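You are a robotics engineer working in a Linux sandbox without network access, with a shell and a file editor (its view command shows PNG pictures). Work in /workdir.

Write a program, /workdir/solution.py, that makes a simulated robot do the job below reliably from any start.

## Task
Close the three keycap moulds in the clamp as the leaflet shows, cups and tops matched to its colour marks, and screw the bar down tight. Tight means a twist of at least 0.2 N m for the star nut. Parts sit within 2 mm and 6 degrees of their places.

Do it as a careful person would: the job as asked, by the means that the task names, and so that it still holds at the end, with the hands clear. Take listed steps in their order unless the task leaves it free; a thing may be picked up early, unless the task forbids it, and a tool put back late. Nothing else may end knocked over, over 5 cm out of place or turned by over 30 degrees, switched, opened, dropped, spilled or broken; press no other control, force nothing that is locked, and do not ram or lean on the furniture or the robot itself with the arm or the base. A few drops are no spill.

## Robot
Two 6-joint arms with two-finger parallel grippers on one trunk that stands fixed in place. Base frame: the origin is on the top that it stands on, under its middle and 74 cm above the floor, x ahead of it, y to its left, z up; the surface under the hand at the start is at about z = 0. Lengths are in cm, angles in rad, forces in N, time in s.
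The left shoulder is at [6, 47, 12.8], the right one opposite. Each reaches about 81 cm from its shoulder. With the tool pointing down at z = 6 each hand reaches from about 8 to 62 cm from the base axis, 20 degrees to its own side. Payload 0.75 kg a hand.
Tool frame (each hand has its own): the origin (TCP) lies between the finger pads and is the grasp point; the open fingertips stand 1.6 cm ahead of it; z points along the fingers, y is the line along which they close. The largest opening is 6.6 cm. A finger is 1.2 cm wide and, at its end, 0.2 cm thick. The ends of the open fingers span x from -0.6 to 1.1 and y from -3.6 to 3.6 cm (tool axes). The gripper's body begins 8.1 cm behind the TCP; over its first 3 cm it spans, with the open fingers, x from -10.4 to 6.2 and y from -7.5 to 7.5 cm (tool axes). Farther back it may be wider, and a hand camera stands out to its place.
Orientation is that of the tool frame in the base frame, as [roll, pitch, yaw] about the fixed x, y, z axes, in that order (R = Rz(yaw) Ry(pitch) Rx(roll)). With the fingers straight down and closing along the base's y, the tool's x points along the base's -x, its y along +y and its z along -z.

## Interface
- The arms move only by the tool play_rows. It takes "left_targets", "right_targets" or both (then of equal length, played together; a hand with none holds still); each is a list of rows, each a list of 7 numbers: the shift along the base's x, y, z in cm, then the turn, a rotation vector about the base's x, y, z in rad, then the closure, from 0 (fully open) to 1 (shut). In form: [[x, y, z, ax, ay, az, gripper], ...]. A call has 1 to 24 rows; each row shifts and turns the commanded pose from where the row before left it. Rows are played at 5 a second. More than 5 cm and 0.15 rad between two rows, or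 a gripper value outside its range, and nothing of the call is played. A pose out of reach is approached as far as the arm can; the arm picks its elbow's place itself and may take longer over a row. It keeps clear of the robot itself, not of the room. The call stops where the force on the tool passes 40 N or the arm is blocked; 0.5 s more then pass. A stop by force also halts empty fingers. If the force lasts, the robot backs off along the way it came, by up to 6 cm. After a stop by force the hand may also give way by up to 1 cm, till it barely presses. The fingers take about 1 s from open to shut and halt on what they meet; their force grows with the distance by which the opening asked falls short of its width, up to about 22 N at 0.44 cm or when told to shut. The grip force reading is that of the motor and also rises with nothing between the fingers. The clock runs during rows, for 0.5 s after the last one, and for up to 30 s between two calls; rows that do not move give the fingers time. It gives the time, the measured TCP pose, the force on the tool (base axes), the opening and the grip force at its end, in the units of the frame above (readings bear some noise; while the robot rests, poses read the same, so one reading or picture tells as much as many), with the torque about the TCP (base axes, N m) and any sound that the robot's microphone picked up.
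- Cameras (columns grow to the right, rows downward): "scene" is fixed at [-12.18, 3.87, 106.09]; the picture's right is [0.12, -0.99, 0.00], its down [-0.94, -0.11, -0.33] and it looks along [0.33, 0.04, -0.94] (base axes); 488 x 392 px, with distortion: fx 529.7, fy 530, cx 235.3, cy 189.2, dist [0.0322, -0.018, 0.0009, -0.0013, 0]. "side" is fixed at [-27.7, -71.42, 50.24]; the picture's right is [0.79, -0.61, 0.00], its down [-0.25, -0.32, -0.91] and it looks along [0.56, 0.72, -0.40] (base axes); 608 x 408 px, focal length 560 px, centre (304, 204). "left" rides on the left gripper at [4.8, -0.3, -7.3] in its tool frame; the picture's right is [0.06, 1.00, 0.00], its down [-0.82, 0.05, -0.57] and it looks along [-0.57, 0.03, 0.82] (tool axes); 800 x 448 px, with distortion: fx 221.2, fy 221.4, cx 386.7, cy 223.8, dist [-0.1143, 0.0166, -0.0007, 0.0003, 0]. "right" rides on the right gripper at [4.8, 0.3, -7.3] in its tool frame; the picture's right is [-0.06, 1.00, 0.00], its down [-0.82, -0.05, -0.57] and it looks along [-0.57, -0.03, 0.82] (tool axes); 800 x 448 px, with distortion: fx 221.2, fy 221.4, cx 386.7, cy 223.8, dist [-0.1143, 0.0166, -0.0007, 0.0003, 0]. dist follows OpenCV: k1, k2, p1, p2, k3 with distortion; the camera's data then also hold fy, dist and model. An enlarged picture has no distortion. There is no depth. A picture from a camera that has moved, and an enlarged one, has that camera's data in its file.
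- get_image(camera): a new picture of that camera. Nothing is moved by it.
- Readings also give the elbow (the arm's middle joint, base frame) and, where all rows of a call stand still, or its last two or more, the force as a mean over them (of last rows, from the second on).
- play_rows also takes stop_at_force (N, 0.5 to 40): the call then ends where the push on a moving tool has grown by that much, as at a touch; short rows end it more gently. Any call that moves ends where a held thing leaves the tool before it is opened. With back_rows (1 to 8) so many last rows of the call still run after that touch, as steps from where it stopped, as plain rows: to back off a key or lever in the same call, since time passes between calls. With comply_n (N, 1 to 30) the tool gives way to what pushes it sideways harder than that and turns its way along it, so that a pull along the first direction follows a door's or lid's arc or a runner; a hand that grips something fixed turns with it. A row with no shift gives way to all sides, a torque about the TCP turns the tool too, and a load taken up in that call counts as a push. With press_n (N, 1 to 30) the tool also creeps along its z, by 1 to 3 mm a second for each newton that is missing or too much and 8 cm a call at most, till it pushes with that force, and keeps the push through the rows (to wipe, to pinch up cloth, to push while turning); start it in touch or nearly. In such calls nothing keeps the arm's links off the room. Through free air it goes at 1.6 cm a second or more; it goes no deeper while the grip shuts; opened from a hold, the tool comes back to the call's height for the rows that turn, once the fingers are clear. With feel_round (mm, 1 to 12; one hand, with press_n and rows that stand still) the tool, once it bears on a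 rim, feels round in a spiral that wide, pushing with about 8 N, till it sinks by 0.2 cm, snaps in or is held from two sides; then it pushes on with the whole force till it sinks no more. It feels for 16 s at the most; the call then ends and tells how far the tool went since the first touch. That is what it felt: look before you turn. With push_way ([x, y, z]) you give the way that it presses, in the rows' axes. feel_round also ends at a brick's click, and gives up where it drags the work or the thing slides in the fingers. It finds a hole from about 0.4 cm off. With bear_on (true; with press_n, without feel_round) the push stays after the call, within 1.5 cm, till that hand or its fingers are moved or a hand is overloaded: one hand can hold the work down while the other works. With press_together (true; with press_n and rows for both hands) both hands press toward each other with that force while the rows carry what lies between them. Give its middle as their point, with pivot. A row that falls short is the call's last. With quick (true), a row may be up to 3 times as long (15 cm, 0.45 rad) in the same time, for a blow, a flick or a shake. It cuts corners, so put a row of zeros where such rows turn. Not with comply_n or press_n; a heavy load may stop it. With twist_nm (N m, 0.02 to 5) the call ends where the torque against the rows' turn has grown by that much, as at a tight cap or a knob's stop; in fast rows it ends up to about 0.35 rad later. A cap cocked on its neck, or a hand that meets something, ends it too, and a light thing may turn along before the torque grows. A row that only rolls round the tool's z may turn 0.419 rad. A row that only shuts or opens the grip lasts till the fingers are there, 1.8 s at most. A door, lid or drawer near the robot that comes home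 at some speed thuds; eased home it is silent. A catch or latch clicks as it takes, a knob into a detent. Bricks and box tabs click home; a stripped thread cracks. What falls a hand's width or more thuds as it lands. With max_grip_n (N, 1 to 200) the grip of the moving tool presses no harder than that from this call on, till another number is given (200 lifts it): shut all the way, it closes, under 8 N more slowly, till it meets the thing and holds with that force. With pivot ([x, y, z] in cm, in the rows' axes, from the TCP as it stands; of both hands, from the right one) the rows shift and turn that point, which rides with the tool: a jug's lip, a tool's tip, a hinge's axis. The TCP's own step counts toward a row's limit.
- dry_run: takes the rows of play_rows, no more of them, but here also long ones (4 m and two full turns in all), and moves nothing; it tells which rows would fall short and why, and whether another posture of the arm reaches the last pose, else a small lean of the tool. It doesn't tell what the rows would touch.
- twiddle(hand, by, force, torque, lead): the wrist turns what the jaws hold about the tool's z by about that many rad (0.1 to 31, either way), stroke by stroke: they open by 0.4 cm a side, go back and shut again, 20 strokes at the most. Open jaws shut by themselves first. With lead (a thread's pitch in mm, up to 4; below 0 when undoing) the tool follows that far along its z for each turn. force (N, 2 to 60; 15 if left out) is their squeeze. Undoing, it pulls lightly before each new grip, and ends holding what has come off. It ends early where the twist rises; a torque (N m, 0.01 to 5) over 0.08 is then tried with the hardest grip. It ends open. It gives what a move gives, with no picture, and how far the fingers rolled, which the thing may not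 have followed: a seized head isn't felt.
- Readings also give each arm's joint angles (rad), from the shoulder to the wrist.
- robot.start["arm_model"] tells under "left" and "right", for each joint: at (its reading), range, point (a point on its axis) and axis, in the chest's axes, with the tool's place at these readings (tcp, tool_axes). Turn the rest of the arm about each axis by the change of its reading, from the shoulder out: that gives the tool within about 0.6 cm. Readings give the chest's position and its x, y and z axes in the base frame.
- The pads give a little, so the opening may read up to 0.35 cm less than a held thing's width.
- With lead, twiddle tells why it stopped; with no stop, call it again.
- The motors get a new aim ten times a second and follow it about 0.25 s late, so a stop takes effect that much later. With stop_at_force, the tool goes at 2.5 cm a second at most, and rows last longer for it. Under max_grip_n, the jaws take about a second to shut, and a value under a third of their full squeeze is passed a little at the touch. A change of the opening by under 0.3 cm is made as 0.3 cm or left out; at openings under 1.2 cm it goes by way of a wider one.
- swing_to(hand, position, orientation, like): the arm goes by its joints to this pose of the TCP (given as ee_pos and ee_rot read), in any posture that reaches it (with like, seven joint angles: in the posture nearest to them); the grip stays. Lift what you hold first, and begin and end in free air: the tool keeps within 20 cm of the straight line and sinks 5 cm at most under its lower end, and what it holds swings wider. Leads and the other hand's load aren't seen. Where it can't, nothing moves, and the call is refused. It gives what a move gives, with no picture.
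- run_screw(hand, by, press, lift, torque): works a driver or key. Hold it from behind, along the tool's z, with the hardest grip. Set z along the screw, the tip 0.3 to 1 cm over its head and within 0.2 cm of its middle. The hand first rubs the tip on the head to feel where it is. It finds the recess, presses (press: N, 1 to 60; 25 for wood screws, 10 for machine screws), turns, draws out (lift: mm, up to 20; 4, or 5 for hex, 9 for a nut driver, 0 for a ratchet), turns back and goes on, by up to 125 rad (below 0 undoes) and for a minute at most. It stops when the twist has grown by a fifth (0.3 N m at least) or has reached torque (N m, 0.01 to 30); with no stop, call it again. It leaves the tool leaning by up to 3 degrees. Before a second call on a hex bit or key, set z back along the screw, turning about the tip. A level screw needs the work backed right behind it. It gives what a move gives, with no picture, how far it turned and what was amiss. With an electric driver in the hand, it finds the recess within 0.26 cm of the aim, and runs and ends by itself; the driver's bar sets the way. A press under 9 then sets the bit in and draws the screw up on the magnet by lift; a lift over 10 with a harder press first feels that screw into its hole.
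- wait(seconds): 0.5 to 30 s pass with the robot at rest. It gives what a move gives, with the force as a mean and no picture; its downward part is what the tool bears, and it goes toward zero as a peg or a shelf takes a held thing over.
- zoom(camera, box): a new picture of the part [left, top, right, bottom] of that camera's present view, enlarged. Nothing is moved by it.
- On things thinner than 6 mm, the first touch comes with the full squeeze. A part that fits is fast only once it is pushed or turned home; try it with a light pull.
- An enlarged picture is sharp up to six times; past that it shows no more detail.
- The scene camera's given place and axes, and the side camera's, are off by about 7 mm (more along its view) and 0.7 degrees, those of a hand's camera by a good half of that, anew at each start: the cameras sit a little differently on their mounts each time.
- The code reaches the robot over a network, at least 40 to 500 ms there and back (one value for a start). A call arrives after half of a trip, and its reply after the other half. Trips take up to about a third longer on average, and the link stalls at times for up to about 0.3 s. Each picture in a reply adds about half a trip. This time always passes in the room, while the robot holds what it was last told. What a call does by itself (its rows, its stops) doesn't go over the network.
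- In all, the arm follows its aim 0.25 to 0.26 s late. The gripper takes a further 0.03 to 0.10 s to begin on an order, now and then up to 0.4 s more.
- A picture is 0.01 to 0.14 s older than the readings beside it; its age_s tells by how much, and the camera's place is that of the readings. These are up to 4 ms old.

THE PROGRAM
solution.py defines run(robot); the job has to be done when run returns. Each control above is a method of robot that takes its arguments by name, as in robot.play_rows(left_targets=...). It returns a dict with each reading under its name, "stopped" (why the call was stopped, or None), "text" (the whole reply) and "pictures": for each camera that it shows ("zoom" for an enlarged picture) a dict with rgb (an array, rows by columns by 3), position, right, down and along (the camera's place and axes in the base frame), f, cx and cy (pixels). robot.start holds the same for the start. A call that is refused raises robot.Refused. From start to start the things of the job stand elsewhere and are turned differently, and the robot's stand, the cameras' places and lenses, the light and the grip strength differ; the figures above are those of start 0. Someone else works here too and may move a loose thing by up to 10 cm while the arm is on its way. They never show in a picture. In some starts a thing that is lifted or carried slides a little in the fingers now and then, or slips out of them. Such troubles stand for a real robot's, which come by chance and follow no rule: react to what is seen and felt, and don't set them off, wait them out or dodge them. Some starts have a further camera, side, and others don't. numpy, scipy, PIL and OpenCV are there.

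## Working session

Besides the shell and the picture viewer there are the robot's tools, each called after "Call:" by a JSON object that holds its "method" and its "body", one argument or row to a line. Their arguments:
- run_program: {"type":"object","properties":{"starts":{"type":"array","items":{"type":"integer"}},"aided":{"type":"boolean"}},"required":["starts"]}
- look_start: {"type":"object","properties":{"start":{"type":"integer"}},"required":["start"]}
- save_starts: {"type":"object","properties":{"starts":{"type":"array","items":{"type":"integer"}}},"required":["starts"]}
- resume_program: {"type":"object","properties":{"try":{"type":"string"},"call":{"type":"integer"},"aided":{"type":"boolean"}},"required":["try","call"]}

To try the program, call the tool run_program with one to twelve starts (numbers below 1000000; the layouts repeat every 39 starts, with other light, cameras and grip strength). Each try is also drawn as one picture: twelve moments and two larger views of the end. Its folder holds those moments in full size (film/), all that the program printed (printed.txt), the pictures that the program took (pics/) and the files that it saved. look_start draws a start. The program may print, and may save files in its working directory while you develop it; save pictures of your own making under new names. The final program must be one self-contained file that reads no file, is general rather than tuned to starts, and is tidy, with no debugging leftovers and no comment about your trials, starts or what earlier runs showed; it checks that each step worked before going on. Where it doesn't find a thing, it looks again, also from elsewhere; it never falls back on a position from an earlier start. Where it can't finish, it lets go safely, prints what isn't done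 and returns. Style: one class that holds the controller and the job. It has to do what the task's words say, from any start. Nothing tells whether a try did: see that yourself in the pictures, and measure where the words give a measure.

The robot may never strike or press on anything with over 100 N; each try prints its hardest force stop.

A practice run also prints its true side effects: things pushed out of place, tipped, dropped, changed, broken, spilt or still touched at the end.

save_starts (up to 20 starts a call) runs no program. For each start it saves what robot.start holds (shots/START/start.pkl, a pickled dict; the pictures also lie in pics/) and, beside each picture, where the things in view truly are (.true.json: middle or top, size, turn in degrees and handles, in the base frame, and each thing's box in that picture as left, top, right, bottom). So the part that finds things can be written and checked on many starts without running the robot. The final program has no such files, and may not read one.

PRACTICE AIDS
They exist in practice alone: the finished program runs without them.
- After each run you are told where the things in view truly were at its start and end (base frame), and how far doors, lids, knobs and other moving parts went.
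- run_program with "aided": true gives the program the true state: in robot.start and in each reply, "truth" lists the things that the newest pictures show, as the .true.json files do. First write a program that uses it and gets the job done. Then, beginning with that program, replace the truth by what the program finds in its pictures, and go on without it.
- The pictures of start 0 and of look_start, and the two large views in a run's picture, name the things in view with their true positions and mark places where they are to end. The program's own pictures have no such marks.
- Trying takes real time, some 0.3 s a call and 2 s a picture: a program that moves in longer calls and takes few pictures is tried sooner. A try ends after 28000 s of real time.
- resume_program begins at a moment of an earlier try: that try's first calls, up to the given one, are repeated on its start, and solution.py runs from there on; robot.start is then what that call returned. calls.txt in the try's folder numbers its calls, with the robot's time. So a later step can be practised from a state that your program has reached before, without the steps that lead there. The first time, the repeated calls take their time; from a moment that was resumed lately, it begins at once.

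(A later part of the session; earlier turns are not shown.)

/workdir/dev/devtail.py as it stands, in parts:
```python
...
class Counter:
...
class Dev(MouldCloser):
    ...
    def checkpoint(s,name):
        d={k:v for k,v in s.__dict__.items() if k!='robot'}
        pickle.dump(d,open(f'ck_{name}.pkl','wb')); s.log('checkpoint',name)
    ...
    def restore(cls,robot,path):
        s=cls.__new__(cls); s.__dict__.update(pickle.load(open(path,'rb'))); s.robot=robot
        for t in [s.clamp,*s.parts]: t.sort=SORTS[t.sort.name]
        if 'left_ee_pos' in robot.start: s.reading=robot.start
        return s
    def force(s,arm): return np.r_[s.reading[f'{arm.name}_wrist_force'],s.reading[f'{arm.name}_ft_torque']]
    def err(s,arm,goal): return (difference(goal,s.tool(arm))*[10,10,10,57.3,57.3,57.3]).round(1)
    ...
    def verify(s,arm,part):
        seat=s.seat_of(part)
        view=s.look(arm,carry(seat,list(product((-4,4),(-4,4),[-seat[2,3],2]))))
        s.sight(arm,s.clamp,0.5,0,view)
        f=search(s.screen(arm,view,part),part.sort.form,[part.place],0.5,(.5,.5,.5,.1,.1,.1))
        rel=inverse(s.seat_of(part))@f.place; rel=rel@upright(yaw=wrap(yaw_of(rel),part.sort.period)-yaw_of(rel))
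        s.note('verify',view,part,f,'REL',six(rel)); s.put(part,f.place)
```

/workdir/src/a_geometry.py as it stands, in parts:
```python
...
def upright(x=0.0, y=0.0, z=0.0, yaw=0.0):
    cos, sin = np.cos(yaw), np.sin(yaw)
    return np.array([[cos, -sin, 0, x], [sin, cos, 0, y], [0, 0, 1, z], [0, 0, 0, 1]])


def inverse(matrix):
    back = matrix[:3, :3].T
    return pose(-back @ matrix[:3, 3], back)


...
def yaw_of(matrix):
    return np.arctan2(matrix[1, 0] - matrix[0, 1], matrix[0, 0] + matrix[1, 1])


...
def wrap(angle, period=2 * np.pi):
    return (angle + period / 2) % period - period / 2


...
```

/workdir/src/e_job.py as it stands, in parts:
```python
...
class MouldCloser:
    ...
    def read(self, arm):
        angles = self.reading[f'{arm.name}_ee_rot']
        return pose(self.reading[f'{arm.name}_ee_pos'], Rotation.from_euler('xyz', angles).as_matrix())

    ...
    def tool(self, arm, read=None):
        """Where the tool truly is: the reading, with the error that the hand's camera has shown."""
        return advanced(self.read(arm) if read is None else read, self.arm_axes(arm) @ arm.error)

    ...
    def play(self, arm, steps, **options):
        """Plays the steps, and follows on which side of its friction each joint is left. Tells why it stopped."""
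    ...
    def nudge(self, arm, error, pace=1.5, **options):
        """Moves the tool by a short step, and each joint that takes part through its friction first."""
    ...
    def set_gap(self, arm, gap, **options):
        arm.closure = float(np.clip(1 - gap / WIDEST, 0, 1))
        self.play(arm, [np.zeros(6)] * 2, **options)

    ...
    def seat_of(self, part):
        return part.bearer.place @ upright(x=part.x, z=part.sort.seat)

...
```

```bash
cd /workdir && head -c 29000 src/e_job.py
```

```text
# ---------------------------------------------------------------- the controller and the job

FRICTION = np.array([0.005, 0.011, 0.005, 0.005, 0.004, 0.005])
TABLE = (0, 56, -52, 52)
LEVEL = (1.0, 1.0, 1.0, 0.035, 0.035, 0.2)


class MouldCloser:
    def __init__(self, robot):
        self.robot = robot
        self.reading = robot.start
        self.arms = [self.arm_from(robot.start, 'left'), self.arm_from(robot.start, 'right')]
        self.scene = {key: value for key, value in robot.start['pictures']['scene'].items()}
        self.scene_shift = np.zeros(3)
        self.leaflet = None
        self.clamp = self.thing('clamp')
        self.cups = [self.thing('cup', self.clamp, x) for x in POCKETS]
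        self.cores = [self.thing('core', cup) for cup in self.cups]
        self.tops = [self.thing('top', cup) for cup in self.cups]
        self.bar = self.thing('bar', self.clamp)
        self.nuts = [self.thing('nut', self.clamp, x) for x in STUDS]
        self.parts = [*self.cups, *self.cores, *self.tops, self.bar, *self.nuts]

    @staticmethod
    def thing(name, bearer=None, x=0.0):
        return Record(sort=SORTS[name], bearer=bearer, x=x, place=None, tint=np.zeros(2), seated=False)

    def arm_from(self, start, name):
        model, picture = start['arm_model'][name], start['pictures'][name]
        arm = Record(name=name, model=model, lens=picture, error=np.zeros(6), rest=np.zeros(6), lag=np.zeros(6),
                     shoulder=np.add(start['chest position'], model['point'][1]), closure=0.0, load=None, hold=None, grip=None)
        arm.given_mount = arm.mount = inverse(self.read(arm)) @ camera_of(picture)
        return arm

    # ------------------------------------------------------------ moving

    def read(self, arm):
        angles = self.reading[f'{arm.name}_ee_rot']
        return pose(self.reading[f'{arm.name}_ee_pos'], Rotation.from_euler('xyz', angles).as_matrix())

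    def gap(self, arm):
        return self.reading[f'{arm.name}_finger_gap']

    def arm_axes(self, arm):
        return np.kron(np.eye(2), turn((0, 0, heading(arm.shoulder, self.read(arm)[:3, 3]))))

    def tool(self, arm, read=None):
        """Where the tool truly is: the reading, with the error that the hand's camera has shown."""
        return advanced(self.read(arm) if read is None else read, self.arm_axes(arm) @ arm.error)

    def effects(self, arm):
        return joint_effects(arm.model, self.reading[f'{arm.name}_joint angles'])

    def play(self, arm, steps, **options):
        """Plays the steps, and follows on which side of its friction each joint is left. Tells why it stopped."""
        rows = []
        for step in steps:
            wanted = arm.rest + step
            row = np.r_[wanted[:3].round(2), wanted[3:].round(3)]
            arm.rest = wanted - row
            rows.append([*map(float, row), arm.closure])
        for first in range(0, len(rows), 24):
            self.reading = self.robot.play_rows(**{f'{arm.name}_targets': rows[first:first + 24]}, **options)
            if self.reading['stopped']:
                arm.lag = np.zeros(6)
                return self.reading['stopped']
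        to_joints = np.linalg.pinv(self.effects(arm))
        for step in steps:
            arm.lag = np.clip(arm.lag + to_joints @ step, -FRICTION, FRICTION)
        return None

    def nudge(self, arm, error, pace=1.5, **options):
        """Moves the tool by a short step, and each joint that takes part through its friction first."""
        effects = self.effects(arm)
        change = np.linalg.solve(effects, error)
        slack = effects @ np.where(abs(change) > 0.0006, np.sign(change) * FRICTION - arm.lag, 0)
        count = int(max(length(error[:3]) / pace, length(error[3:]) / 0.08)) + 1
        steps = [error / count + slack * (row == 0) for row in range(count)]
        return self.play(arm, steps + [np.zeros(6)], **options)

    def steer(self, arm, goal, side=0.1, height=0.15, angle=0.012, tries=6):
        """Brings the tool to a pose nearby. Tells whether it got within the given distances."""
        for attempt in range(tries + 1):
            error = difference(goal, self.tool(arm))
            good = length(error[:2]) < side, abs(error[2]) < height, length(error[3:]) < angle
            if all(good) or attempt == tries:
                return all(good)
            if good[1]:
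                error[2] = 0
            if good[2]:
                effects = self.effects(arm)[:, :3]
                error = effects @ np.linalg.solve(effects[:3], error[:3])
            if self.nudge(arm, error):
                return False

    def set_gap(self, arm, gap, **options):
        arm.closure = float(np.clip(1 - gap / WIDEST, 0, 1))
        self.play(arm, [np.zeros(6)] * 2, **options)

    def follow(self, arm, poses):
        steps = [difference(b, a) for a, b in zip([self.tool(arm)] + poses, poses)]
        return self.play(arm, steps)

    # ------------------------------------------------------------ keeping clear

    def obstacles(self, without=()):
        """Points on all that the hands must not meet."""
        points = [post((0, 0), 5.2, (1, 3)), post((0, 0), 3.5, range(5, 40, 2))]
        for arm in self.arms:
            points += [post(arm.shoulder, 10.5, (2,)), post(arm.shoulder, 7, range(4, 17, 3))]
        if self.leaflet is not None:
            face = [on_leaflet(x, up) for x in np.arange(21, -46, -1.5) for up in np.arange(0, 30.1, 1.5)]
            back = [(21, 19.3 - y * 0.43, z) for x, y, z in face if x == 21]
            points.append(carry(self.leaflet, face + back))
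        for thing in self.lying(without):
            points.append(carry(thing.place, thing.sort.form.edges[::2, :3]))
            if thing is self.clamp:
                points.append(carry(thing.place, [(x, 0, z) for x in STUDS for z in np.arange(1.2, 7, 0.4)]))
        return np.vstack(points)

    def lying(self, without=()):
        left_out = [*without, *(arm.load for arm in self.arms)]
        return [thing for thing in [self.clamp, *self.parts]
                if thing.place is not None and not any(thing is other for other in left_out)]

    @staticmethod
    def room(arm, tool, solids, points):
        """The least distances from the points: of the given solids (tool frame), and of the hand's body and forearm."""
        local = carry(inverse(tool), points)
        near = local[np.linalg.norm(local, axis=1) < 27]
        upper = carry(inverse(forearm(arm.shoulder, tool)), points[points[:, 2] > 17])
        bulk = [distance_to(planes, near).min(initial=9) for planes in HAND_BODY]
        return (min(distance_to(planes, near).min(initial=9) for planes in solids),
                min(*bulk, distance_to(FOREARM[0], upper).min(initial=9)))

    def carried(self, arm):
        solids = finger_solids(self.gap(arm))
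        return solids + placed(self.held_form(arm).solids, arm.hold) if arm.load else solids

    def route(self, arm, goal):
        """The poses of the best way to the goal: up, across, if need be by way of the open table, and down."""
        start, points, solids = self.tool(arm), self.obstacles(), self.carried(arm)
        middle = (start[:3, 3] + goal[:3, 3]) / 2
        detours = [[], [(19, np.clip(middle[1], -28, 28))], [(28, np.clip(middle[1], -35, 35))]]
        options = []
        for height, detour in product((0, 8, 11, 14, 20, 28), detours):
            ends = [raised(each, max(0, height - each[2, 3])) for each in (start, goal)]
            stops = [pose((x, y, max(end[2, 3] for end in ends)), end[:3, :3]) for x, y in detour for end in ends]
            legs = [start, ends[0], *stops, ends[1], goal]
            poses = [each for a, b in zip(legs, legs[1:]) if length(difference(b, a)) > 1e-3
                     for each in sweep_between(arm.shoulder, a, b)]
            options.append((len(poses) * 0.02 + height * 0.03 * bool(arm.load), poses))
        best = Record(cost=np.inf, poses=[goal])
        for cost, poses in sorted(options, key=lambda option: option[0]):
            worst = 0.0
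            for each in poses[:-1]:
                if cost + worst >= best.cost:
                    break
                room = min(*self.room(arm, each, solids, points), each[2, 3] - 4 + 9 * (poses[0][0, 3] == each[0, 3]))
                worst = max(worst, 2 * (2.5 - room), 5 * (stretch(arm.shoulder, each) - 59),
                            16 - length(each[:2, 3] - arm.shoulder[:2]))
            if cost + worst < best.cost:
                best = Record(cost=cost + worst, poses=poses)
        return best.poses

    def travel(self, arm, goal):
        stopped = self.follow(arm, self.route(arm, goal))
        if stopped:
            raise RuntimeError(f'the {arm.name} hand was stopped on its way: {stopped}')
        self.steer(arm, goal, 0.4, 0.4, 0.03, tries=2)

    @staticmethod
    def parking(arm):
        return upright(22, arm.shoulder[1] * 1.19, 25) @ DOWN

    def park(self, arm):
        if length(difference(self.parking(arm), self.tool(arm))[:3]) > 4:
            self.travel(arm, self.parking(arm))

    # ------------------------------------------------------------ looking

    def look(self, arm, points=None):
        """An enlarged picture of the hand's camera that shows these points, or all that it sees."""
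        lens = arm.lens
        size = np.array(lens['rgb'].shape[1::-1], float)
        low, high = np.zeros(2), size
        if points is not None:
            local = carry(inverse(self.tool(arm) @ arm.mount), points)
            ray = local[:, :2] / np.maximum(local[:, 2:], 0.45 * np.linalg.norm(local, axis=1, keepdims=True))
            square = (ray ** 2).sum(axis=1, keepdims=True)
            pixels = lens['f'] * ray * (1 + lens['dist'][0] * square + lens['dist'][1] * square ** 2)
            pixels = np.clip(pixels + [lens['cx'], lens['cy']], 0, size)
            half = size * np.clip((np.ptp(pixels, axis=0) / size).max(), 1 / 5, 1) / 2
            middle = np.clip((pixels.min(axis=0) + pixels.max(axis=0)) / 2, half, size - half)
            low, high = middle - half, middle + half
        view = view_of(self.robot.zoom(camera=arm.name, box=[*map(float, low), *map(float, high)])['pictures']['zoom'])
        view.read = view.camera @ inverse(arm.given_mount)
        view.camera = self.tool(arm, view.read) @ arm.mount
        return view

    def screen(self, arm, view, thing):
        """Tells the view what may hide the thing: the fingers, what they hold and the other things."""
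        tool = self.tool(arm, view.read)
        view.camera = tool @ arm.mount
        view.solids = placed(finger_solids(self.gap(arm)), tool, 0.08)
        if arm.load and arm.load is not thing:
            view.solids += placed(self.held_form(arm).solids, tool @ arm.hold, 0.08)
        for other in self.lying([thing, thing.bearer, self.clamp]):
            if length(other.place[:3, 3] - tool[:3, 3]) < 18 + other.sort.radius:
                view.solids += placed(other.sort.form.solids, other.place, 0.04)
        if thing.place is not None and thing.bearer is not None and not arm.load is thing:
            for bearer in (thing.bearer, self.clamp):
                if bearer.place is not None:
                    view.solids += placed(bearer.sort.form.solids, bearer.place, -0.05)
        return view

    @staticmethod
    def surroundings(thing, margin, place=None):
        """The corners of a box round a thing."""
        edges = thing.sort.form.edges[:, :3]
        corners = list(product(*zip(edges.min(axis=0) - [margin, margin, 0], edges.max(axis=0) + [margin, margin, 0])))
        return carry(thing.place if place is None else place, corners)

    def calibrate(self, arm):
        """Finds where the hand's camera truly sits, from how it sees the fingers."""
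        self.play(arm, [np.zeros(6)] * 3)
        picture = self.robot.zoom(camera=arm.name, box=[250, 130, 550, 298])['pictures']['zoom']
        view = view_of(picture)
        view.camera = arm.given_mount = inverse(self.read(arm)) @ view.camera
        offsets = product(sorted(np.arange(-1.6, 1.7, 0.2), key=abs), (0, -0.7, 0.7), (0, -0.7, 0.7))
        places = [pose(view.camera[:3, :3] @ (x, y, z)) for z, x, y in offsets]
        fingers = search(view, finger_outline(self.gap(arm)), places, 0.45, (0.6, 0.6, 0.6, 0.007, 0.007, 0.007))
        arm.mount = inverse(fingers.place) @ arm.given_mount
        return fingers.quality > 0.75

    def scene_view(self, area=TABLE):
        """The scene camera's picture of an area of the table, enlarged piece by piece."""
        whole = view_of(self.scene)
        whole.camera[:3, 3] += self.scene_shift
        grid = [(x, y, 0) for x in np.linspace(*area[:2], 15) for y in np.linspace(*area[2:], 27)]
        pixels, depth = project(whole, grid)
        size = np.array(whole.rgb.shape[1::-1], float)
        pixels = np.clip(pixels, 0, size)
        piece = size * min(whole.f / np.median(depth) / 13, 1)
        first = np.minimum(pixels.min(axis=0), size - piece)
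        last = np.maximum(pixels.max(axis=0) - piece, first)
        counts = np.ceil((last - first) / (piece - 4)).astype(int) + 1
        pictures = []
        for corner in product(*(np.linspace(a, b, n) for a, b, n in zip(first, last, counts))):
            if ((pixels >= corner) & (pixels <= corner + piece)).all(axis=1).any():
                box = [*map(float, corner), *map(float, corner + piece)]
                pictures.append(self.robot.zoom(camera='scene', box=box)['pictures']['zoom'])
        view = view_of(stitched(pictures))
        view.camera[:3, 3] += self.scene_shift
        return view

    def could_be(self, thing, view, found):
        """Whether what was found has the thing's colour and stands where no other thing is."""
        for other in self.lying([thing]):
            centre = carry(inverse(other.place), found.place[:3, 3])
            if distance_to(other.sort.form.solids[0], np.array([[*centre[:2], 0.4]]))[0] < 0.8:
                return False
        brightness, *tint = colour_of(view, thing.sort, found.place)
        if thing.sort.name in ('core', 'nut') and (brightness > 5.0) != (thing.sort.name == 'core'):
            return False
        if thing.sort.name == 'top' and fit([view], SHAPES['cup'], found.place, 0.5).quality > 0.72:
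            return False
        return thing is self.clamp or length(tint - thing.tint) < 0.4

    def discover(self, view, area=TABLE):
        """Takes from the view the places of the things that are missing."""
        for sort in SORTS.values():
            missing = [thing for thing in [self.clamp, *self.parts] if thing.sort is sort and thing.place is None]
            if not missing or self.clamp.place is None and sort.name != 'clamp':
                continue
            for found in found_in(view, sort, area):
                thing = next((thing for thing in missing
                              if thing.place is None and found.quality > 0.68 and self.could_be(thing, view, found)), None)
                if thing:
                    thing.place = upright(*found.place[:2, 3], 0, yaw_of(found.place))
                    if thing is self.clamp:
                        self.read_marks(view, found.place)

    def read_marks(self, view, place):
        for cup, top in zip(self.cups, self.tops):
            patch = list(product((cup.x - 0.6, cup.x + 0.6), (-1, 0, 1), [0.62]))
            cup.tint = top.tint = colour_at(view, carry(place, patch))[1:]

    def level(self, arm, view, place, height):
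        """Takes the error of the readings from a thing that stands upright at a known height. Gives its true pose."""
        tool = self.tool(arm, view.read)
        relative = inverse(tool) @ place
        correction = np.r_[0, 0, 0, np.cross(place[:3, 2], (0, 0, 1))]
        correction[2] = height - (advanced(tool, correction) @ relative)[2, 3]
        arm.error += self.arm_axes(arm).T @ correction
        place = self.tool(arm, view.read) @ relative
        return upright(*place[:3, 3], yaw_of(place))

    def put(self, thing, place):
        """Notes a new place of a thing, and of what sits on it."""
        for part in self.parts:
            if part.seated and part.bearer is thing:
                self.put(part, place @ inverse(thing.place) @ part.place)
        thing.place = place

    def sight(self, arm, thing, reach, span=0.2, view=None):
        """Looks at a thing that stands on the table, up to reach cm from where it was. Tells whether it is there."""
        view = self.screen(arm, view or self.look(arm, self.surroundings(thing, reach + 0.4)), thing)
        depths = np.arange(-0.12, 0.125, 0.3 / max(thing.sort.radius, 7)) if reach > 1 else (0.0,)
        found = search(view, thing.sort.form, turned_copies(thing.sort, thing.place, span), reach, LEVEL, depths=depths)
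        self.note('sight', view, thing, found)
        if found.quality < 0.6 or found.count < 60 or tilt_of(found.place) > 0.15:
            return False
        self.put(thing, self.level(arm, view, found.place, 0.0))
        return True

    def note(self, *args):
        pass

    # ------------------------------------------------------------ choosing a hand and a grip

    def strain(self, arm, tool, opening, points, hover=6.0):
        """What speaks against this pose of a hand and the way down to it; infinite where it cannot be taken."""
        far = max(stretch(arm.shoulder, raised(tool, height)) for height in (0, hover))
        if far > 59.3 or abs(roll(arm.shoulder, tool)) > ROLL_LIMIT:
            return np.inf
        fingers, body = self.room(arm, tool, finger_solids(opening), points)
        body = min(body, self.room(arm, raised(tool, hover), finger_solids(opening), points)[1])
        if fingers < 0.1 or body < 0.5:
            return np.inf
        return (max(far - 55, 0) ** 2 * 0.3 + 3 * max(1.0 - fingers, 0) ** 2 + max(3 - body, 0) ** 2
                + 0.1 * abs(roll(arm.shoulder, tool)))

    def grips(self, arm, part, place, points, any_way=False):
        """The ways in which an arm can take a part that lies at a place, the best first."""
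        sort, options = part.sort, []
        turns = np.arange(0, 2 * np.pi - 0.01, sort.period)
        quarters = range(len(sort.widths)) if any_way else [0]
        for angle, quarter, lean in product(turns, quarters, (0, 0.2, -0.2, 0.35, -0.35, 0.5) if any_way else [0]):
            grip = grip_on(sort, quarter, lean)
            grip.tool = upright(yaw=angle) @ grip.tool
            grip.cost = self.strain(arm, place @ grip.tool, grip.opening, points) + 5 * abs(lean)
            options.append(grip)
        return sorted((grip for grip in options if grip.cost < np.inf), key=lambda grip: grip.cost)

    def seat_of(self, part):
        return part.bearer.place @ upright(x=part.x, z=part.sort.seat)

    def seating(self, arm, part):
        """The cost and the pose of the better way for an arm to hold a part at its seat."""
        points = self.obstacles([self.clamp, *(other for other in self.parts if other.seated or other is part)])
        tools = [self.seat_of(part) @ upright(yaw=angle) @ grip_on(part.sort).tool for angle in (0, np.pi)]
        return min(((self.strain(arm, tool, WIDEST, points, part.sort.entry + 2), tool) for tool in tools),
                   key=lambda option: option[0])

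    def direct_plan(self, part, place):
        points, best = self.obstacles([part]), Record(cost=np.inf)
        for arm in self.arms:
            cost, tool = self.seating(arm, part)
            for grip in self.grips(arm, part, place, points)[:1] if cost < best.cost else []:
                if cost + grip.cost < best.cost:
                    best = Record(cost=cost + grip.cost, arm=arm, grip=grip, tool=tool, spot=None)
        return best

    def relay_plan(self, part):
        """A way to lay the part where it can be taken to its seat."""
        points, best = self.obstacles([part]), Record(cost=np.inf)
        seats = [self.seating(arm, part)[0] for arm in self.arms]
        taker = self.arms[int(np.argmin(seats))]
        takes = [(arm, self.grips(arm, part, part.place, points, any_way=True)[:6]) for arm in self.arms]
        low, solid = points[points[:, 2] < 8] * [1, 1, 0] + [0, 0, 0.3], part.sort.form.solids[0]
        spots = []
        for x, y, yaw in product(range(10, 42, 2), range(-30, 31, 2), np.arange(0, np.pi, np.pi / 6)):
            far = stretch(taker.shoulder, upright(x, y, 6) @ DOWN)
            if far < 57.5 and (yaw < part.sort.period - 0.01):
                spot = upright(x, y, 0, yaw)
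                free = distance_to(solid, carry(inverse(spot), low[abs(low[:, :2] - (x, y)).max(axis=1) < 17])).min(initial=9)
                if free > 1.2:
                    spots.append((max(3.5 - free, 0) ** 2 + 0.3 * max(far - 55, 0) ** 2
                                  + 0.03 * length(spot[:2, 3] - part.place[:2, 3]), spot))
        for cost, spot in sorted(spots, key=lambda option: option[0]):
            if cost + min((grips[0].cost for _, grips in takes if grips), default=np.inf) >= best.cost - 0.5:
                break
            for (arm, grips), angle in product(takes, np.arange(0, 2 * np.pi - 0.01, part.sort.period)):
                for grip in grips:
                    tool = spot @ upright(yaw=angle) @ grip.tool
                    if cost + grip.cost < best.cost and stretch(arm.shoulder, tool) < 59:
                        total = cost + grip.cost + self.strain(arm, tool, grip.opening, points, 3)
                        if total < best.cost:
                            total += min((each.cost for each in self.grips(taker, part, spot, points)), default=np.inf)
                        if total < best.cost:
                            best = Record(cost=total, arm=arm, grip=grip, tool=tool, spot=spot)
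        best.cost += min(seats)
        return best

    def plan(self, part):
        direct = self.direct_plan(part, part.place)
        if direct.cost < 6:
            return direct
        relay = self.relay_plan(part)
        return relay if relay.cost + 3 < direct.cost else direct

    # ------------------------------------------------------------ taking and seating

    def holds(self, arm):
        return 0.6 * arm.grip.width < self.gap(arm) < arm.grip.width + 0.25

    def held_form(self, arm):
        """The shape of what the hand holds; cups and tops give in the grip."""
        sort = arm.load.sort
        share = min((self.gap(arm) + 0.08) / arm.grip.width, 1) if sort.name in ('cup', 'top') else 1
        return squeezed(sort.form, (share, 1, 1) if arm.grip.quarter else (1, share, 1))

    def pick(self, arm, part, grip):
        """Takes the part. Tells whether the hand has it."""
        self.park(self.arms[arm is self.arms[0]])
        self.travel(arm, raised(part.place @ grip.tool, 6))
        self.set_gap(arm, WIDEST)
        if not self.sight(arm, part, 2.5):
            part.place = None
            return False
        self.set_gap(arm, grip.opening)
        self.steer(arm, raised(part.place @ grip.tool, part.sort.height - part.sort.tips + 0.9), 0.2, 0.3, 0.02)
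        if not self.sight(arm, part, 0.7, 0.0):
            part.place = None
            return False
        goal = part.place @ grip.tool
        self.steer(arm, raised(goal, 0.4), 0.12, 0.3, 0.02, tries=3)
        self.steer(arm, goal, 0.1, 0.1, 0.02, tries=4)
        self.note('at grip', difference(goal, self.tool(arm)))
        self.set_gap(arm, 0)
        arm.load, arm.grip, arm.hold = part, grip, inverse(self.tool(arm)) @ part.place
        self.note('gap', self.gap(arm), self.reading[f'{arm.name}_finger_force'])
        self.nudge(arm, np.r_[0, 0, 3, 0, 0, 0])
        return self.holds(arm) and self.check_hold(arm, self.look(arm, self.surroundings(part, 0.8, self.tool(arm) @ arm.hold)))

    def check_hold(self, arm, view):
        """Measures how the part sits between the fingers."""
        part, tool = arm.load, self.tool(arm, view.read)
        found = search(self.screen(arm, view, part), self.held_form(arm), [tool @ arm.hold], 0.5, (0.5, 0.5, 0.5, 0.1, 0.1, 0.1))
        self.note('hold', view, part, found, np.round(difference(inverse(tool) @ found.place, arm.hold) * [10, 10, 10, 57, 57, 57], 1))
        if found.quality < 0.55:
            return False
        arm.hold = inverse(tool) @ found.place
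        return True

    def aim(self, arm, part, reach):
        """Looks at the held part and its seat. Gives the pose of the tool that seats it."""
        seat = self.seat_of(part)
        points = np.vstack([carry(seat, list(product((-4, 4), (-4, 4), [-seat[2, 3]]))),
                            self.surroundings(part, 0.4, self.tool(arm) @ arm.hold)])
        view = self.look(arm, points)
        self.check_hold(arm, view)
        self.sight(arm, self.clamp, reach, 0.04 if reach > 1 else 0.0, view)
        if part.bearer is not self.clamp:
            found = fit([self.screen(arm, view, part.bearer)], SHAPES['cup'], part.bearer.place, 0.15,
                        (0.1, 0.1, 0.02, 0.003, 0.003, 0.03))
            self.note('bearer', view, part.bearer, found, (inverse(self.seat_of(part.bearer)) @ found.place)[:3, 3])
            self.put(part.bearer, found.place)
        seat, held = self.seat_of(part), self.tool(arm) @ arm.hold
        yaw = yaw_of(held) - yaw_of(seat)
        return seat @ upright(yaw=yaw - wrap(yaw, part.sort.period) * (part.sort.name != 'nut')) @ inverse(arm.hold)
```

```bash
cd /workdir && cat dev/devtail.py dev/x1.py dev/x2.py dev/x3.py dev/build.sh dev/t_plan.py dev/lib.py; ls runs | tail -5; cat runs/019_start0/log.txt | tail -60
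```

```text
# ================================================================ development only
import pickle, time, sys, os
np.set_printoptions(precision=3, suppress=True, linewidth=200)
def _overlay(view, items, r=10):
    im=np.ascontiguousarray(view.rgb.astype(np.uint8)[...,::-1])
    for form,place in items:
        pts,px,nm=edges_in(view,form,place)
        if len(px)==0: continue
        off,st=steps_across(view,px,nm,5)
        o,s,sc=pick_steps(off,st,np.zeros(len(px)),1.3)
        for p,q in zip(px,sc):
            cv2.circle(im,tuple(np.rint(p*8).astype(int)),r,(0,255,0) if q>0.4 else (0,0,255),-1,cv2.LINE_AA,3)
    return im
class Counter:
    def __init__(s,robot): s.r=robot; s.n=0; s.start=robot.start; s.Refused=robot.Refused
    def __getattr__(s,k):
        f=getattr(s.r,k)
        def g(**kw):
            s.n+=1; return f(**kw)
        return g
def six(M): return np.r_[M[:3,3],np.degrees(turn_of(M))].round(2)
class Dev(MouldCloser):
    def log(s,*a):
        with open('log.txt','a') as f: print(f'[{s.robot.n} t={s.reading["time"]:.0f}]',*a,file=f)
    def note(s,tag,view=None,thing=None,found=None,*more):
        if found is None: return s.log(tag,*[x for x in (view,thing,*more) if x is not None])
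        s.k=getattr(s,'k',0)+1
        s.log(f'#{s.k}',tag,thing.sort.name,six(found.place),f'q={found.quality:.2f} n={found.count}',(found.spread*[10,10,10,57,57,57]).round(2),*more)
        os.makedirs('ov',exist_ok=True); cv2.imwrite(f'ov/{s.k:03d}_{tag}_{thing.sort.name}.jpg',_overlay(view,[(next((s.held_form(a) for a in s.arms if a.load is thing),thing.sort.form),found.place)]))
    def checkpoint(s,name):
        d={k:v for k,v in s.__dict__.items() if k!='robot'}
        pickle.dump(d,open(f'ck_{name}.pkl','wb')); s.log('checkpoint',name)
    @classmethod
    def restore(cls,robot,path):
        s=cls.__new__(cls); s.__dict__.update(pickle.load(open(path,'rb'))); s.robot=robot
        for t in [s.clamp,*s.parts]: t.sort=SORTS[t.sort.name]
        if 'left_ee_pos' in robot.start: s.reading=robot.start
        return s
    def force(s,arm): return np.r_[s.reading[f'{arm.name}_wrist_force'],s.reading[f'{arm.name}_ft_torque']]
    def err(s,arm,goal): return (difference(goal,s.tool(arm))*[10,10,10,57.3,57.3,57.3]).round(1)
    def anchor(s):
        arm=s.arms[int(s.clamp.place[1,3]<0)]; old=s.clamp.place
        s.travel(arm,upright(*old[:2,3]+[-1,np.sign(arm.shoulder[1])*3],18)@DOWN)
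        s.log('anchor',s.sight(arm,s.clamp,3.5,0.06),arm.error)
        s.scene_shift=s.clamp.place[:3,3]-old[:3,3]
        for p in s.lying([s.clamp]): p.place=pose(s.scene_shift)@p.place
        s.leaflet=pose(s.scene_shift)@s.leaflet
    def verify(s,arm,part):
        seat=s.seat_of(part)
        view=s.look(arm,carry(seat,list(product((-4,4),(-4,4),[-seat[2,3],2]))))
        s.sight(arm,s.clamp,0.5,0,view)
        f=search(s.screen(arm,view,part),part.sort.form,[part.place],0.5,(.5,.5,.5,.1,.1,.1))
        rel=inverse(s.seat_of(part))@f.place; rel=rel@upright(yaw=wrap(yaw_of(rel),part.sort.period)-yaw_of(rel))
        s.note('verify',view,part,f,'REL',six(rel)); s.put(part,f.place)
def run(robot):
    s=Dev(Counter(robot))
    for arm in s.arms:
        t=s.tool(arm); via=upright(min(t[0,3],28),t[1,3],25)@DOWN
        s.follow(arm,sweep_between(arm.shoulder,t,via)+sweep_between(arm.shoulder,via,s.parking(arm)))
        s.log('calibrated',s.calibrate(arm),six(arm.mount@inverse(arm.given_mount)))
    v=s.scene_view(); s.discover(v); s.leaflet=leaflet_in(v).place
    for t in [s.clamp,*s.parts]: s.log(t.sort.name,None if t.place is None else six(t.place),t.tint)
    s.checkpoint('survey')
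    arm=s.arms[0]; cup=s.cups[0]
    s.travel(arm,upright(*s.clamp.place[:2,3]+[-3,8],16)@DOWN)
    s.log(s.sight(arm,s.clamp,3,0.06),arm.error)
    g=grip_on(cup.sort,0); goal=min((cup.place@grip_on(cup.sort,q).tool for q in(0,2)),key=lambda T:abs(roll(arm.shoulder,T)))
    s.travel(arm,raised(goal,7)); s.log(s.sight(arm,cup,3),arm.error)
    goal=min((cup.place@grip_on(cup.sort,q).tool for q in(0,2)),key=lambda T:abs(roll(arm.shoulder,T)))
    s.steer(arm,raised(goal,2.5),0.2,0.3); s.log(s.sight(arm,cup,0.6,0),arm.error)
    s.travel(arm,upright(24,2,12)@DOWN)
    rng=np.random.default_rng(0); base=s.tool(arm); play=s.nudge
    for i in range(14):
        goal=advanced(base,np.r_[rng.normal(size=3)*[.25,.25,.4],rng.normal(size=3)*0.01]); E=[]
        def nudge(a,e,**k):
            r=play(a,e,**k); E.append((difference(goal,s.tool(a))[:3]*10).round(1).tolist()); return r
        s.nudge=nudge
        s.log(s.steer(arm,goal,0.04,0.1,0.015,tries=10),E)
def run(robot):
    s=Dev.restore(Counter(robot),'/workdir/runs/013_start0/ck_survey.pkl'); s.robot.n=15
    s.anchor()
    for part in s.cups:
        pl=s.plan(part); arm=pl.arm; s.log('PLAN',part.sort.name,arm.name,pl.cost,pl.spot)
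        if not s.pick(arm,part,pl.grip): s.log('pick failed'); return
        s.travel(arm,raised(pl.tool,part.sort.entry+2.5))
        goal=s.aim(arm,part,2)
        s.log('steer',s.steer(arm,raised(goal,part.sort.entry+0.6),0.15,0.2),s.err(arm,goal))
        goal=s.aim(arm,part,0.5)
        s.log('steer',s.steer(arm,raised(goal,part.sort.entry+0.25),0.06,0.12,tries=10),s.err(arm,goal),s.force(arm))
        s.checkpoint(f'cup{part.x}')
        e=difference(goal,s.tool(arm))
        s.log('down',s.nudge(arm,np.r_[0,0,e[2],0,0,0],pace=0.3),s.err(arm,goal),s.force(arm))
        for k in range(2): s.log('down',s.nudge(arm,np.r_[0,0,-0.25,0,0,0]),s.err(arm,goal),s.force(arm))
        part.place=s.tool(arm)@arm.hold; arm.load=None; part.seated=True
        s.set_gap(arm,6.0); s.log('opened',s.err(arm,goal),s.force(arm))
        s.nudge(arm,np.r_[0,0,4,0,0,0]); s.verify(arm,part)
    s.checkpoint('cups')
def run(robot):
    def pic(n):
        p=robot.zoom(camera='left',box=[270,130,530,275])['pictures']['zoom']; cv2.imwrite(n,p['rgb'][...,::-1])
    def g(x,**k):
        r=robot.play_rows(left_targets=[[0,0,0,0,0,0,1-x/6.6]]*3,**k); print(x,k,r['left_finger_gap'],r['left_finger_force'],end='; ')
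    for x in (5.2,4.8,4.5,4.2,3.9,3.6,3.3):
        g(x)
        if x in(4.8,4.5,4.2,3.9): pic(f'g{x}.png')
    for x in(4.65,4.55,4.35): g(6); g(x)
    for f in (1,2,3,5): g(6); g(0,max_grip_n=f)
    g(6,max_grip_n=200); g(4.5)
    r=robot.play_rows(left_targets=[[0,0,1,0,0,0,1-4.5/6.6]]*3); print(r['left_finger_gap'],r['left_finger_force']); pic('lift.png')
#!/bin/bash
# build.sh [experiment file]
cd /workdir
if [ -n "$1" ]; then cat src/[a-y]_*.py dev/devtail.py "$1" > solution.py; else cat src/[a-z]_*.py > solution.py; fi
python3 -m py_compile solution.py
from lib import *
from truth import truth
import pickle,time,sys,types
NM={'clamp':'mould clamp','cup':'mould cup','core':'stem core','top':'mould top','bar':'pressure bar','nut':'star nut'}
def world(s,rng):
    st=pickle.load(open(f'/workdir/shots/{s}/start.pkl','rb')); c=MouldCloser(types.SimpleNamespace(start=st)); T=truth(s)
    for k in NM:
        tt=[t for t in T if t['name']==NM[k]]; rng.shuffle(tt)
        for th,t in zip([x for x in [c.clamp,*c.parts] if x.sort.name==k],tt): th.place=upright(*t['centre'][:2],0,np.radians(t['yaw']))
    for t in T:
        if t['name']=='mould leaflet': c.leaflet=upright(*t['centre'][:2],0,np.radians(t['yaw']))@upright(y=-9.65)
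    return c
if __name__=='__main__':
  for s in map(int,sys.argv[1:]):
    c=world(s,np.random.default_rng(s)); out=[]; t=time.time()
    for p in c.parts:
        txt=p.sort.name[:3]
        for k in range(3):
            pl=c.plan(p)
            if pl.cost==np.inf: txt+=f':FAIL{p.place[:2,3]}'; break
            txt+=f":{pl.arm.name[0]}{pl.cost:.0f}"+(f"/{pl.grip.lean}" if pl.grip.lean else '')
            if pl.spot is None: break
            p.place=pl.spot; txt+=f"({pl.spot[0,3]:.0f},{pl.spot[1,3]:.0f})"
        p.place=c.seat_of(p); p.seated=True
        if txt.count(':')>1 or pl.cost>3: out.append(txt)
    print(s,f'{time.time()-t:.0f}s',' '.join(out),flush=True)
import glob as _g
for _f in sorted(_g.glob('/workdir/src/[a-z]_*.py')): exec(compile(open(_f).read(),_f,'exec'))
np.set_printoptions(precision=3, suppress=True, linewidth=200)
015_start0
016_start0
017_start0
018_start0
019_start0
[18 t=24] #1 sight clamp [22.11 -0.07  0.19 -2.18  0.9  94.81] q=0.85 n=1181 [0.08 0.11 0.31 0.24 0.17 0.05]
[18 t=24] anchor True [ 0.     0.    -0.064 -0.001  0.037  0.   ]
[18 t=24] PLAN cup left 1.1318806723528156 None
[22 t=33] #2 sight cup [24.93 20.71 -0.04 -0.12  0.17 42.94] q=0.82 n=553 [0.16 0.19 0.32 0.49 0.46 0.21]
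[25 t=38] #3 sight cup [24.97 20.76 -0.02 -0.12  0.03 42.98] q=0.79 n=589 [0.09 0.12 0.15 0.3  0.27 0.15]
[30 t=45] at grip [-0.037  0.062 -0.087  0.004  0.    -0.002]
[31 t=47] gap 3.39 20.6
[33 t=49] #4 hold cup [25.05 21.09  2.68  1.23 -0.07 43.12] q=0.79 n=559 [0.08 0.1  0.14 0.24 0.23 0.17] [ 0.4  0.2  0.1  0.2  0.1 -0. ]
[36 t=56] #5 hold cup [22.58 -5.61  3.64  0.84  0.46 95.45] q=0.85 n=559 [0.12 0.11 0.17 0.22 0.35 0.22] [-0.  -0.   0.1  0.1  0.  -0.1]
[36 t=56] #6 sight clamp [22.21  0.51  0.11  0.04 -0.27 94.88] q=0.92 n=254 [0.15 0.1  0.43 0.29 0.4  0.19]
[39 t=62] steer True [  1.    0.8 -12.7   0.2   0.4   0.5]
[40 t=62] #7 hold cup [22.61 -5.57  1.83 -0.48 -0.14 94.49] q=0.87 n=559 [0.12 0.11 0.16 0.21 0.34 0.21] [ 0.   0.1 -0.  -0.1 -0.  -0. ]
[40 t=62] #8 sight clamp [22.21  0.48 -0.03 -0.18 -0.12 94.93] q=0.90 n=209 [0.15 0.11 0.42 0.36 0.76 0.19]
[50 t=75] steer False [-2.4 -0.4 -6.8  0.1  0.2 -0.8] [  2.8  -10.5   -1.4    0.08   0.03   0.  ]
[50 t=75] checkpoint cup-6.0
[51 t=77] down None [-2.8 -0.2 -5.6  0.3  0.1 -0.8] [-0.7  -1.6   2.    0.07 -0.04  0.01]
[52 t=78] down None [-3.1 -0.3 -2.4  0.1  0.1 -0.8] [-0.5  -1.2   2.8   0.08  0.03  0.09]
[53 t=80] down None [-3.  -0.1 -0.6  0.1  0.1 -0.8] [ 0.   -0.7   4.3   0.17  0.04  0.05]
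[54 t=81] opened [-3.7 -0.4  1.6  0.2  0.3 -0.8] [ 0.4  -2.2   2.1   0.04  0.07  0.05]
[56 t=83] #9 sight clamp [22.16  0.48 -0.02 -0.05  0.22 94.86] q=0.85 n=238 [0.12 0.12 0.5  0.42 0.59 0.12]
[56 t=83] #10 verify cup [22.72 -5.45  0.63  0.18  0.03 94.8 ] q=0.82 n=532 [0.16 0.22 0.28 0.41 0.47 0.2 ] REL [ 0.02 -0.03  0.01  0.13 -0.1  -0.05]
[56 t=83] PLAN cup left 0.09458879688169594 None
[60 t=90] #11 sight cup [14.33 19.23 -0.12  0.09  0.16 63.58] q=0.82 n=558 [0.17 0.16 0.32 0.37 0.51 0.22]
[63 t=94] #12 sight cup [14.35 19.27 -0.01  0.01 -0.03 63.59] q=0.80 n=585 [0.1  0.1  0.16 0.24 0.31 0.15]
[70 t=104] at grip [-0.079 -0.047 -0.113 -0.    -0.006 -0.014]
[71 t=106] gap 3.35 20.5
[73 t=108] #13 hold cup [14.51 19.26  2.81  0.02 -0.36 64.33] q=0.80 n=564 [0.09 0.09 0.13 0.2  0.26 0.17] [ 0.1  1.1 -0.5 -0.2  0.1 -0.8]
[76 t=113] #14 hold cup [21.98  0.32  3.34 -0.29 -0.58 94.93] q=0.83 n=565 [0.12 0.12 0.17 0.23 0.35 0.22] [ 0.1 -0.1 -0.3  0.1 -0.1 -0. ]
[76 t=113] #15 sight clamp [22.02  0.5   0.16 -0.12 -0.04 94.88] q=0.90 n=208 [0.11 0.14 0.27 0.58 1.13 0.15]
[80 t=120] steer True [  0.2  -0.1 -11.2  -0.1  -0.1  -0.1]
[81 t=120] #16 hold cup [21.94  0.52  1.72  0.18 -0.21 94.96] q=0.84 n=565 [0.11 0.11 0.17 0.22 0.33 0.21] [ 0.   0.1  0.1 -0.2  0.1  0.1]
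[81 t=120] #17 sight clamp [22.    0.5   0.02  0.15  0.15 94.92] q=0.87 n=179 [0.1  0.11 0.24 0.49 1.04 0.17]
[84 t=124] steer True [ 0.   0.2 -7.9 -0.5  0.3 -0. ] [ 0.   -1.6   2.2   0.08 -0.01  0.05]
[84 t=124] checkpoint cup0.0
[85 t=126] down None [-0.4  0.5 -4.9 -0.4  0.3 -0. ] [-0.3   0.8   8.    0.15  0.03  0.07]
[86 t=127] down None [-0.2  0.3 -0.  -0.4  0.3 -0. ] [-0.8   0.1   4.4   0.08 -0.01  0.1 ]
[87 t=129] down None [-0.3  0.4 -0.  -0.3  0.3 -0. ] [-1.6   1.7   6.9   0.18 -0.06  0.06]
[88 t=130] opened [-0.2  0.1  3.9 -0.5  0.1 -0. ] [-1.1   1.1   2.6   0.06 -0.02  0.  ]
[90 t=132] #18 sight clamp [22.04  0.52 -0.04 -0.02 -0.09 94.93] q=0.93 n=209 [0.07 0.1  0.2  0.31 0.67 0.11]
[90 t=132] #19 verify cup [22.02  0.51  0.68  0.12 -0.29 95.02] q=0.82 n=541 [0.15 0.22 0.28 0.4  0.47 0.21] REL [-0.    0.01  0.06 -0.12 -0.26  0.09]
[90 t=132] PLAN cup left 0.23867716259316366 None
[94 t=140] #20 sight cup [30.53 34.43 -0.04  0.1   0.31 27.7 ] q=0.79 n=561 [0.14 0.19 0.33 0.53 0.38 0.2 ]
[97 t=144] #21 sight cup [30.59 34.47 -0.05  0.03  0.03 27.72] q=0.77 n=595 [0.09 0.12 0.15 0.34 0.24 0.16]
[103 t=153] at grip [-0.018 -0.006  0.08   0.002 -0.006 -0.004]
[104 t=155] gap 3.35 20.0
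[106 t=156] #22 hold cup [30.56 34.66  3.13  0.38 -0.2  28.14] q=0.76 n=571 [0.09 0.1  0.13 0.28 0.21 0.18] [ 0.6  1.1 -0.5 -0.   0.1 -0.3]
[109 t=163] #23 hold cup [21.53  6.47  3.58  0.73 -0.57 95.11] q=0.83 n=571 [0.12 0.11 0.16 0.22 0.34 0.22] [-0.   0.  -0.2 -0.1 -0.2 -0. ]
[109 t=163] #24 sight clamp [21.86  0.48  0.12 -0.41  0.01 94.93] q=0.88 n=208 [0.17 0.13 0.26 0.14 0.13 0.13]
[110 t=166] steer True [  0.1   0.1 -12.9   0.2   0.2  -0.1]
[111 t=166] #25 hold cup [21.28  6.48  1.86 -0.23 -0.09 95.07] q=0.84 n=571 [0.12 0.12 0.16 0.22 0.34 0.22] [ 0.1  0.1 -0.  -0.1  0.1 -0.1]
[111 t=166] #26 sight clamp [21.85  0.51  0.04 -0.12 -0.05 94.98] q=0.86 n=192 [0.21 0.12 0.19 0.1  0.1  0.15]
[117 t=174] steer True [-0.1 -0.5 -9.4 -0.4  0.3  0.2] [ 0.9   0.4  -4.2  -0.01  0.07 -0.04]
[117 t=174] checkpoint cup6.0
[118 t=176] down None [-0.5  3.2 -6.6  0.6  0.9  0.3] [ 0.5  -0.3  12.2   0.08  0.25 -0.08]
[119 t=178] down None [-0.6  3.6 -6.5  0.8  0.9  0.3] [ 0.9   1.2  15.    0.12  0.3  -0.13]
[120 t=179] down None [-0.7  3.6 -6.4  0.9  0.9  0.3] [-0.7   2.9  17.    0.12  0.31 -0.13]
[121 t=181] opened [-5.7  1.3  1.8  0.7  1.1 -0.2] [ 2.    0.1   4.4   0.02  0.13 -0.04]
[123 t=183] #27 sight clamp [21.85  0.51 -0.01  0.01 -0.08 94.96] q=0.85 n=234 [0.13 0.12 0.19 0.12 0.12 0.11]
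[123 t=183] #28 verify cup [21.39  5.96  0.99 -9.46  8.87 93.77] q=0.81 n=525 [0.18 0.21 0.23 0.45 0.51 0.23] REL [-0.53 -0.02  0.37  0.12 11.56 -0.83]
[123 t=183] checkpoint cups
```

View /workdir/start0/pics/000_scene.png

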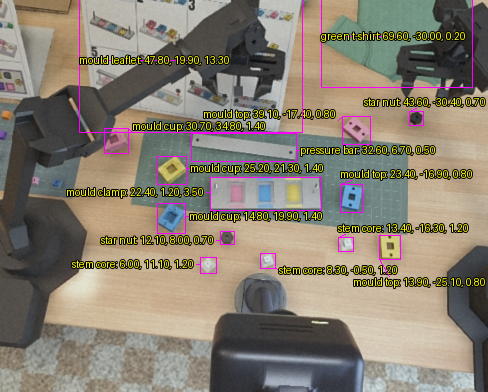

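```bash
cd /workdir && cat > dev/x4.py <<'E'
def run(robot):
    s=Dev.restore(Counter(robot),'/workdir/runs/019_start0/ck_cup6.0.pkl'); s.robot.n=118
    arm=s.arms[0]; part=s.cups[2]
    seat=s.seat_of(part); held=s.tool(arm)@arm.hold; yaw=yaw_of(held)-yaw_of(seat)
    goal=seat@upright(yaw=yaw-wrap(yaw,np.pi))@inverse(arm.hold)
    print(s.err(arm,goal),s.force(arm)); t=s.reading['time']
    r=s.play(arm,[np.zeros(6)]*3,press_n=8,feel_round=6); print(r,s.reading['time']-t,s.err(arm,goal),s.force(arm)); print(s.reading['text'][:700])
    s.play(arm,[np.zeros(6)]*3); print(s.err(arm,goal),s.force(arm))
    part.place=s.tool(arm)@arm.hold; arm.load=None; part.seated=True
    s.set_gap(arm,6.0); print('opened',s.err(arm,goal),s.force(arm))
    s.nudge(arm,np.r_[0,0,4,0,0,0]); s.verify(arm,part); s.checkpoint('cups'); print(open('log.txt').read())
E
dev/build.sh dev/x4.py
```

```text
(no output)
```

Call:
{"method": "resume_program", "body": {
  "try": "019_start0",
  "call": 118
}}

```text
start 0: the program ran to its end; ended at 200 s after 5 calls; force stops 0; side effects: none; picture: runs/020_start0/film.png
truly, at the start (base frame, cm): mould clamp middle [22.4, 1.2, 3.5], turned -83.0 degrees; mould cup middle [14.8, 19.9, 1.4], turned 65.0 degrees; mould cup middle [25.2, 21.3, 1.4], turned 45.0 degrees; mould cup middle [30.7, 34.8, 1.4], turned 29.0 degrees; stem core middle [8.3, -0.5, 1.2], turned 116.0 degrees; stem core middle [6.0, 11.1, 1.2], turned 48.0 degrees; stem core middle [13.4, -16.3, 1.2], turned 111.0 degrees; mould top middle [13.9, -25.1, 0.8], turned -84.0 degrees; mould top middle [39.1, -17.4, 0.8], turned -39.0 degrees; mould top middle [23.4, -16.9, 0.8], turned -98.0 degrees; pressure bar middle [32.6, 6.7, 0.5], turned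 -92.0 degrees; star nut middle [12.1, 8.0, 0.7], turned 99.0 degrees; star nut middle [43.6, -30.4, 0.7], turned -6.0 degrees; mould leaflet middle [47.8, 19.9, 13.3], turned -94.0 degrees; green t-shirt middle [69.6, -30.0, 0.2], its own corners (two of the hem, then the upper outer ends) [[87.9, -16.5, 0.2], [87.8, -43.4, 0.5], [60.9, -50.9, 0.3], [60.9, -9.1, 0.3]], the middle of its top edge [53.6, -30.0, 0.2], 100% lying open; volume knob middle [34.2, 45.1, 0.8], turned -90.0 degrees
truly, at the end (base frame, cm): mould clamp middle [22.4, 1.2, 3.5], turned -83.0 degrees; mould cup middle [22.4, 1.1, 2.2], turned 97.0 degrees; mould cup middle [23.2, -4.8, 2.2], turned 97.0 degrees; mould cup middle [21.7, 7.2, 2.2], turned 97.0 degrees; stem core middle [8.3, -0.5, 1.2], turned 116.0 degrees; stem core middle [6.0, 11.1, 1.2], turned 48.0 degrees; stem core middle [13.4, -16.3, 1.2], turned 111.0 degrees; mould top middle [13.9, -25.1, 0.8], turned -84.0 degrees; mould top middle [39.1, -17.4, 0.8], turned -39.0 degrees; mould top middle [23.4, -16.9, 0.8], turned -98.0 degrees; pressure bar middle [32.6, 6.7, 0.5], turned -92.0 degrees; star nut middle [12.1, 8.0, 0.7], turned 99.0 degrees; star nut middle [43.6, -30.4, 0.7], turned -6.0 degrees; mould leaflet middle [47.8, 19.9, 13.3], turned -94.0 degrees; pad switch middle [19.8, 45.1, 0.8], turned -94.0 degrees; pad keycap middle [29.4, 45.1, 0.6], turned -88.0 degrees
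[-0.6  3.1 -6.4  0.6  0.9  0.3] [ 0.4   0.6  12.8   0.06  0.29 -0.1 ]
None 17.099999999999994 [ 8.5 -0.6 -2.1  1.7  2.5 -0. ] [-0.3  -7.    6.6   0.13  0.11  0.16]
time: 193.6
left_ee_pos: [20.49, 6.25, 3.43]
left_ee_rot: [3.095, 0.08, 1.656]
left_wrist_force: [-0.3, -7.0, 6.6]
left_mean force: [0.59, -0.8, 9.34]
left_ft_torque: [0.13, 0.11, 0.16]
left_finger_gap: 3.3
left_finger_force: 19.1
left_joint angles: [1.243, 0.349, 0.0, 1.77, -0.033, 0.934, -0.223]
left_elbow: [11.1, 32.01, 38.91]
right_ee_pos: [21.79, -55.68, 25.18]
right_ee_rot: [3.12, 0.0, 3.138]
right_wrist_force: [-1.7, 2.1, -2.9]
right_mean force: [-1.7, 2.27, -2.79]
right_ft_torque: [-0.01, 0.1, -0.09]
right_finger_gap: 6.59
right_finger_force: 0.0
right_joint angles: [-0.524, -0.581, 0.0, 2.018, 0.019, 1.716, -0.517]
right_elbow: [-3.9, -41.29, 41.2]
left joints allow a turn about the
[ 8.5 -0.6 -2.1  1.7  2.5 -0. ] [ 0.5  -5.2   7.2   0.03  0.09  0.14]
opened [ 8.3 -0.5 -2.1  1.7  2.6 -0. ] [-0.9   1.3  -0.7  -0.04 -0.02  0.02]
[123 t=199] #27 sight clamp [21.75  0.5  -0.03 -0.01  0.   94.9 ] q=0.72 n=215 [0.12 0.16 0.2  0.11 0.11 0.1 ]
[123 t=199] #28 verify cup [21.19  6.53  0.64  0.03  0.02 94.92] q=0.80 n=567 [0.14 0.18 0.2  0.29 0.39 0.21] REL [ 0.05  0.04  0.02  0.03 -0.01  0.02]
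[123 t=199] checkpoint cups
```

```bash
cd /workdir && ls runs/020_start0 runs/020_start0/* | head -40; tail -8 runs/020_start0/calls.txt | cut -c1-400; grep -n "truly\|middle" runs/019_start0/printed.txt | cut -c1-600 | head
```

```text
runs/020_start0/calls.txt
runs/020_start0/ck_cups.pkl
runs/020_start0/film.png
runs/020_start0/log.txt
runs/020_start0/printed.txt
runs/020_start0/solution.py

runs/020_start0:
calls.txt
ck_cups.pkl
film
film.png
log.txt
ov
pics
printed.txt
solution.py

runs/020_start0/film:
00_0s.png
01_18s.png
02_30s.png
03_47s.png
04_60s.png
05_77s.png
06_89s.png
07_106s.png
08_118s.png
09_146s.png
10_163s.png
11_200s.png

runs/020_start0/ov:
027_sight_clamp.jpg
028_verify_cup.jpg

runs/020_start0/pics:
151_zoom.json
151_zoom.png
116 173.2 s play_rows
117 174.5 s play_rows
118 176.5 s play_rows
119 193.6 s play_rows
120 195.0 s play_rows
121 197.6 s play_rows
122 199.2 s play_rows
123 199.6 s zoom
```

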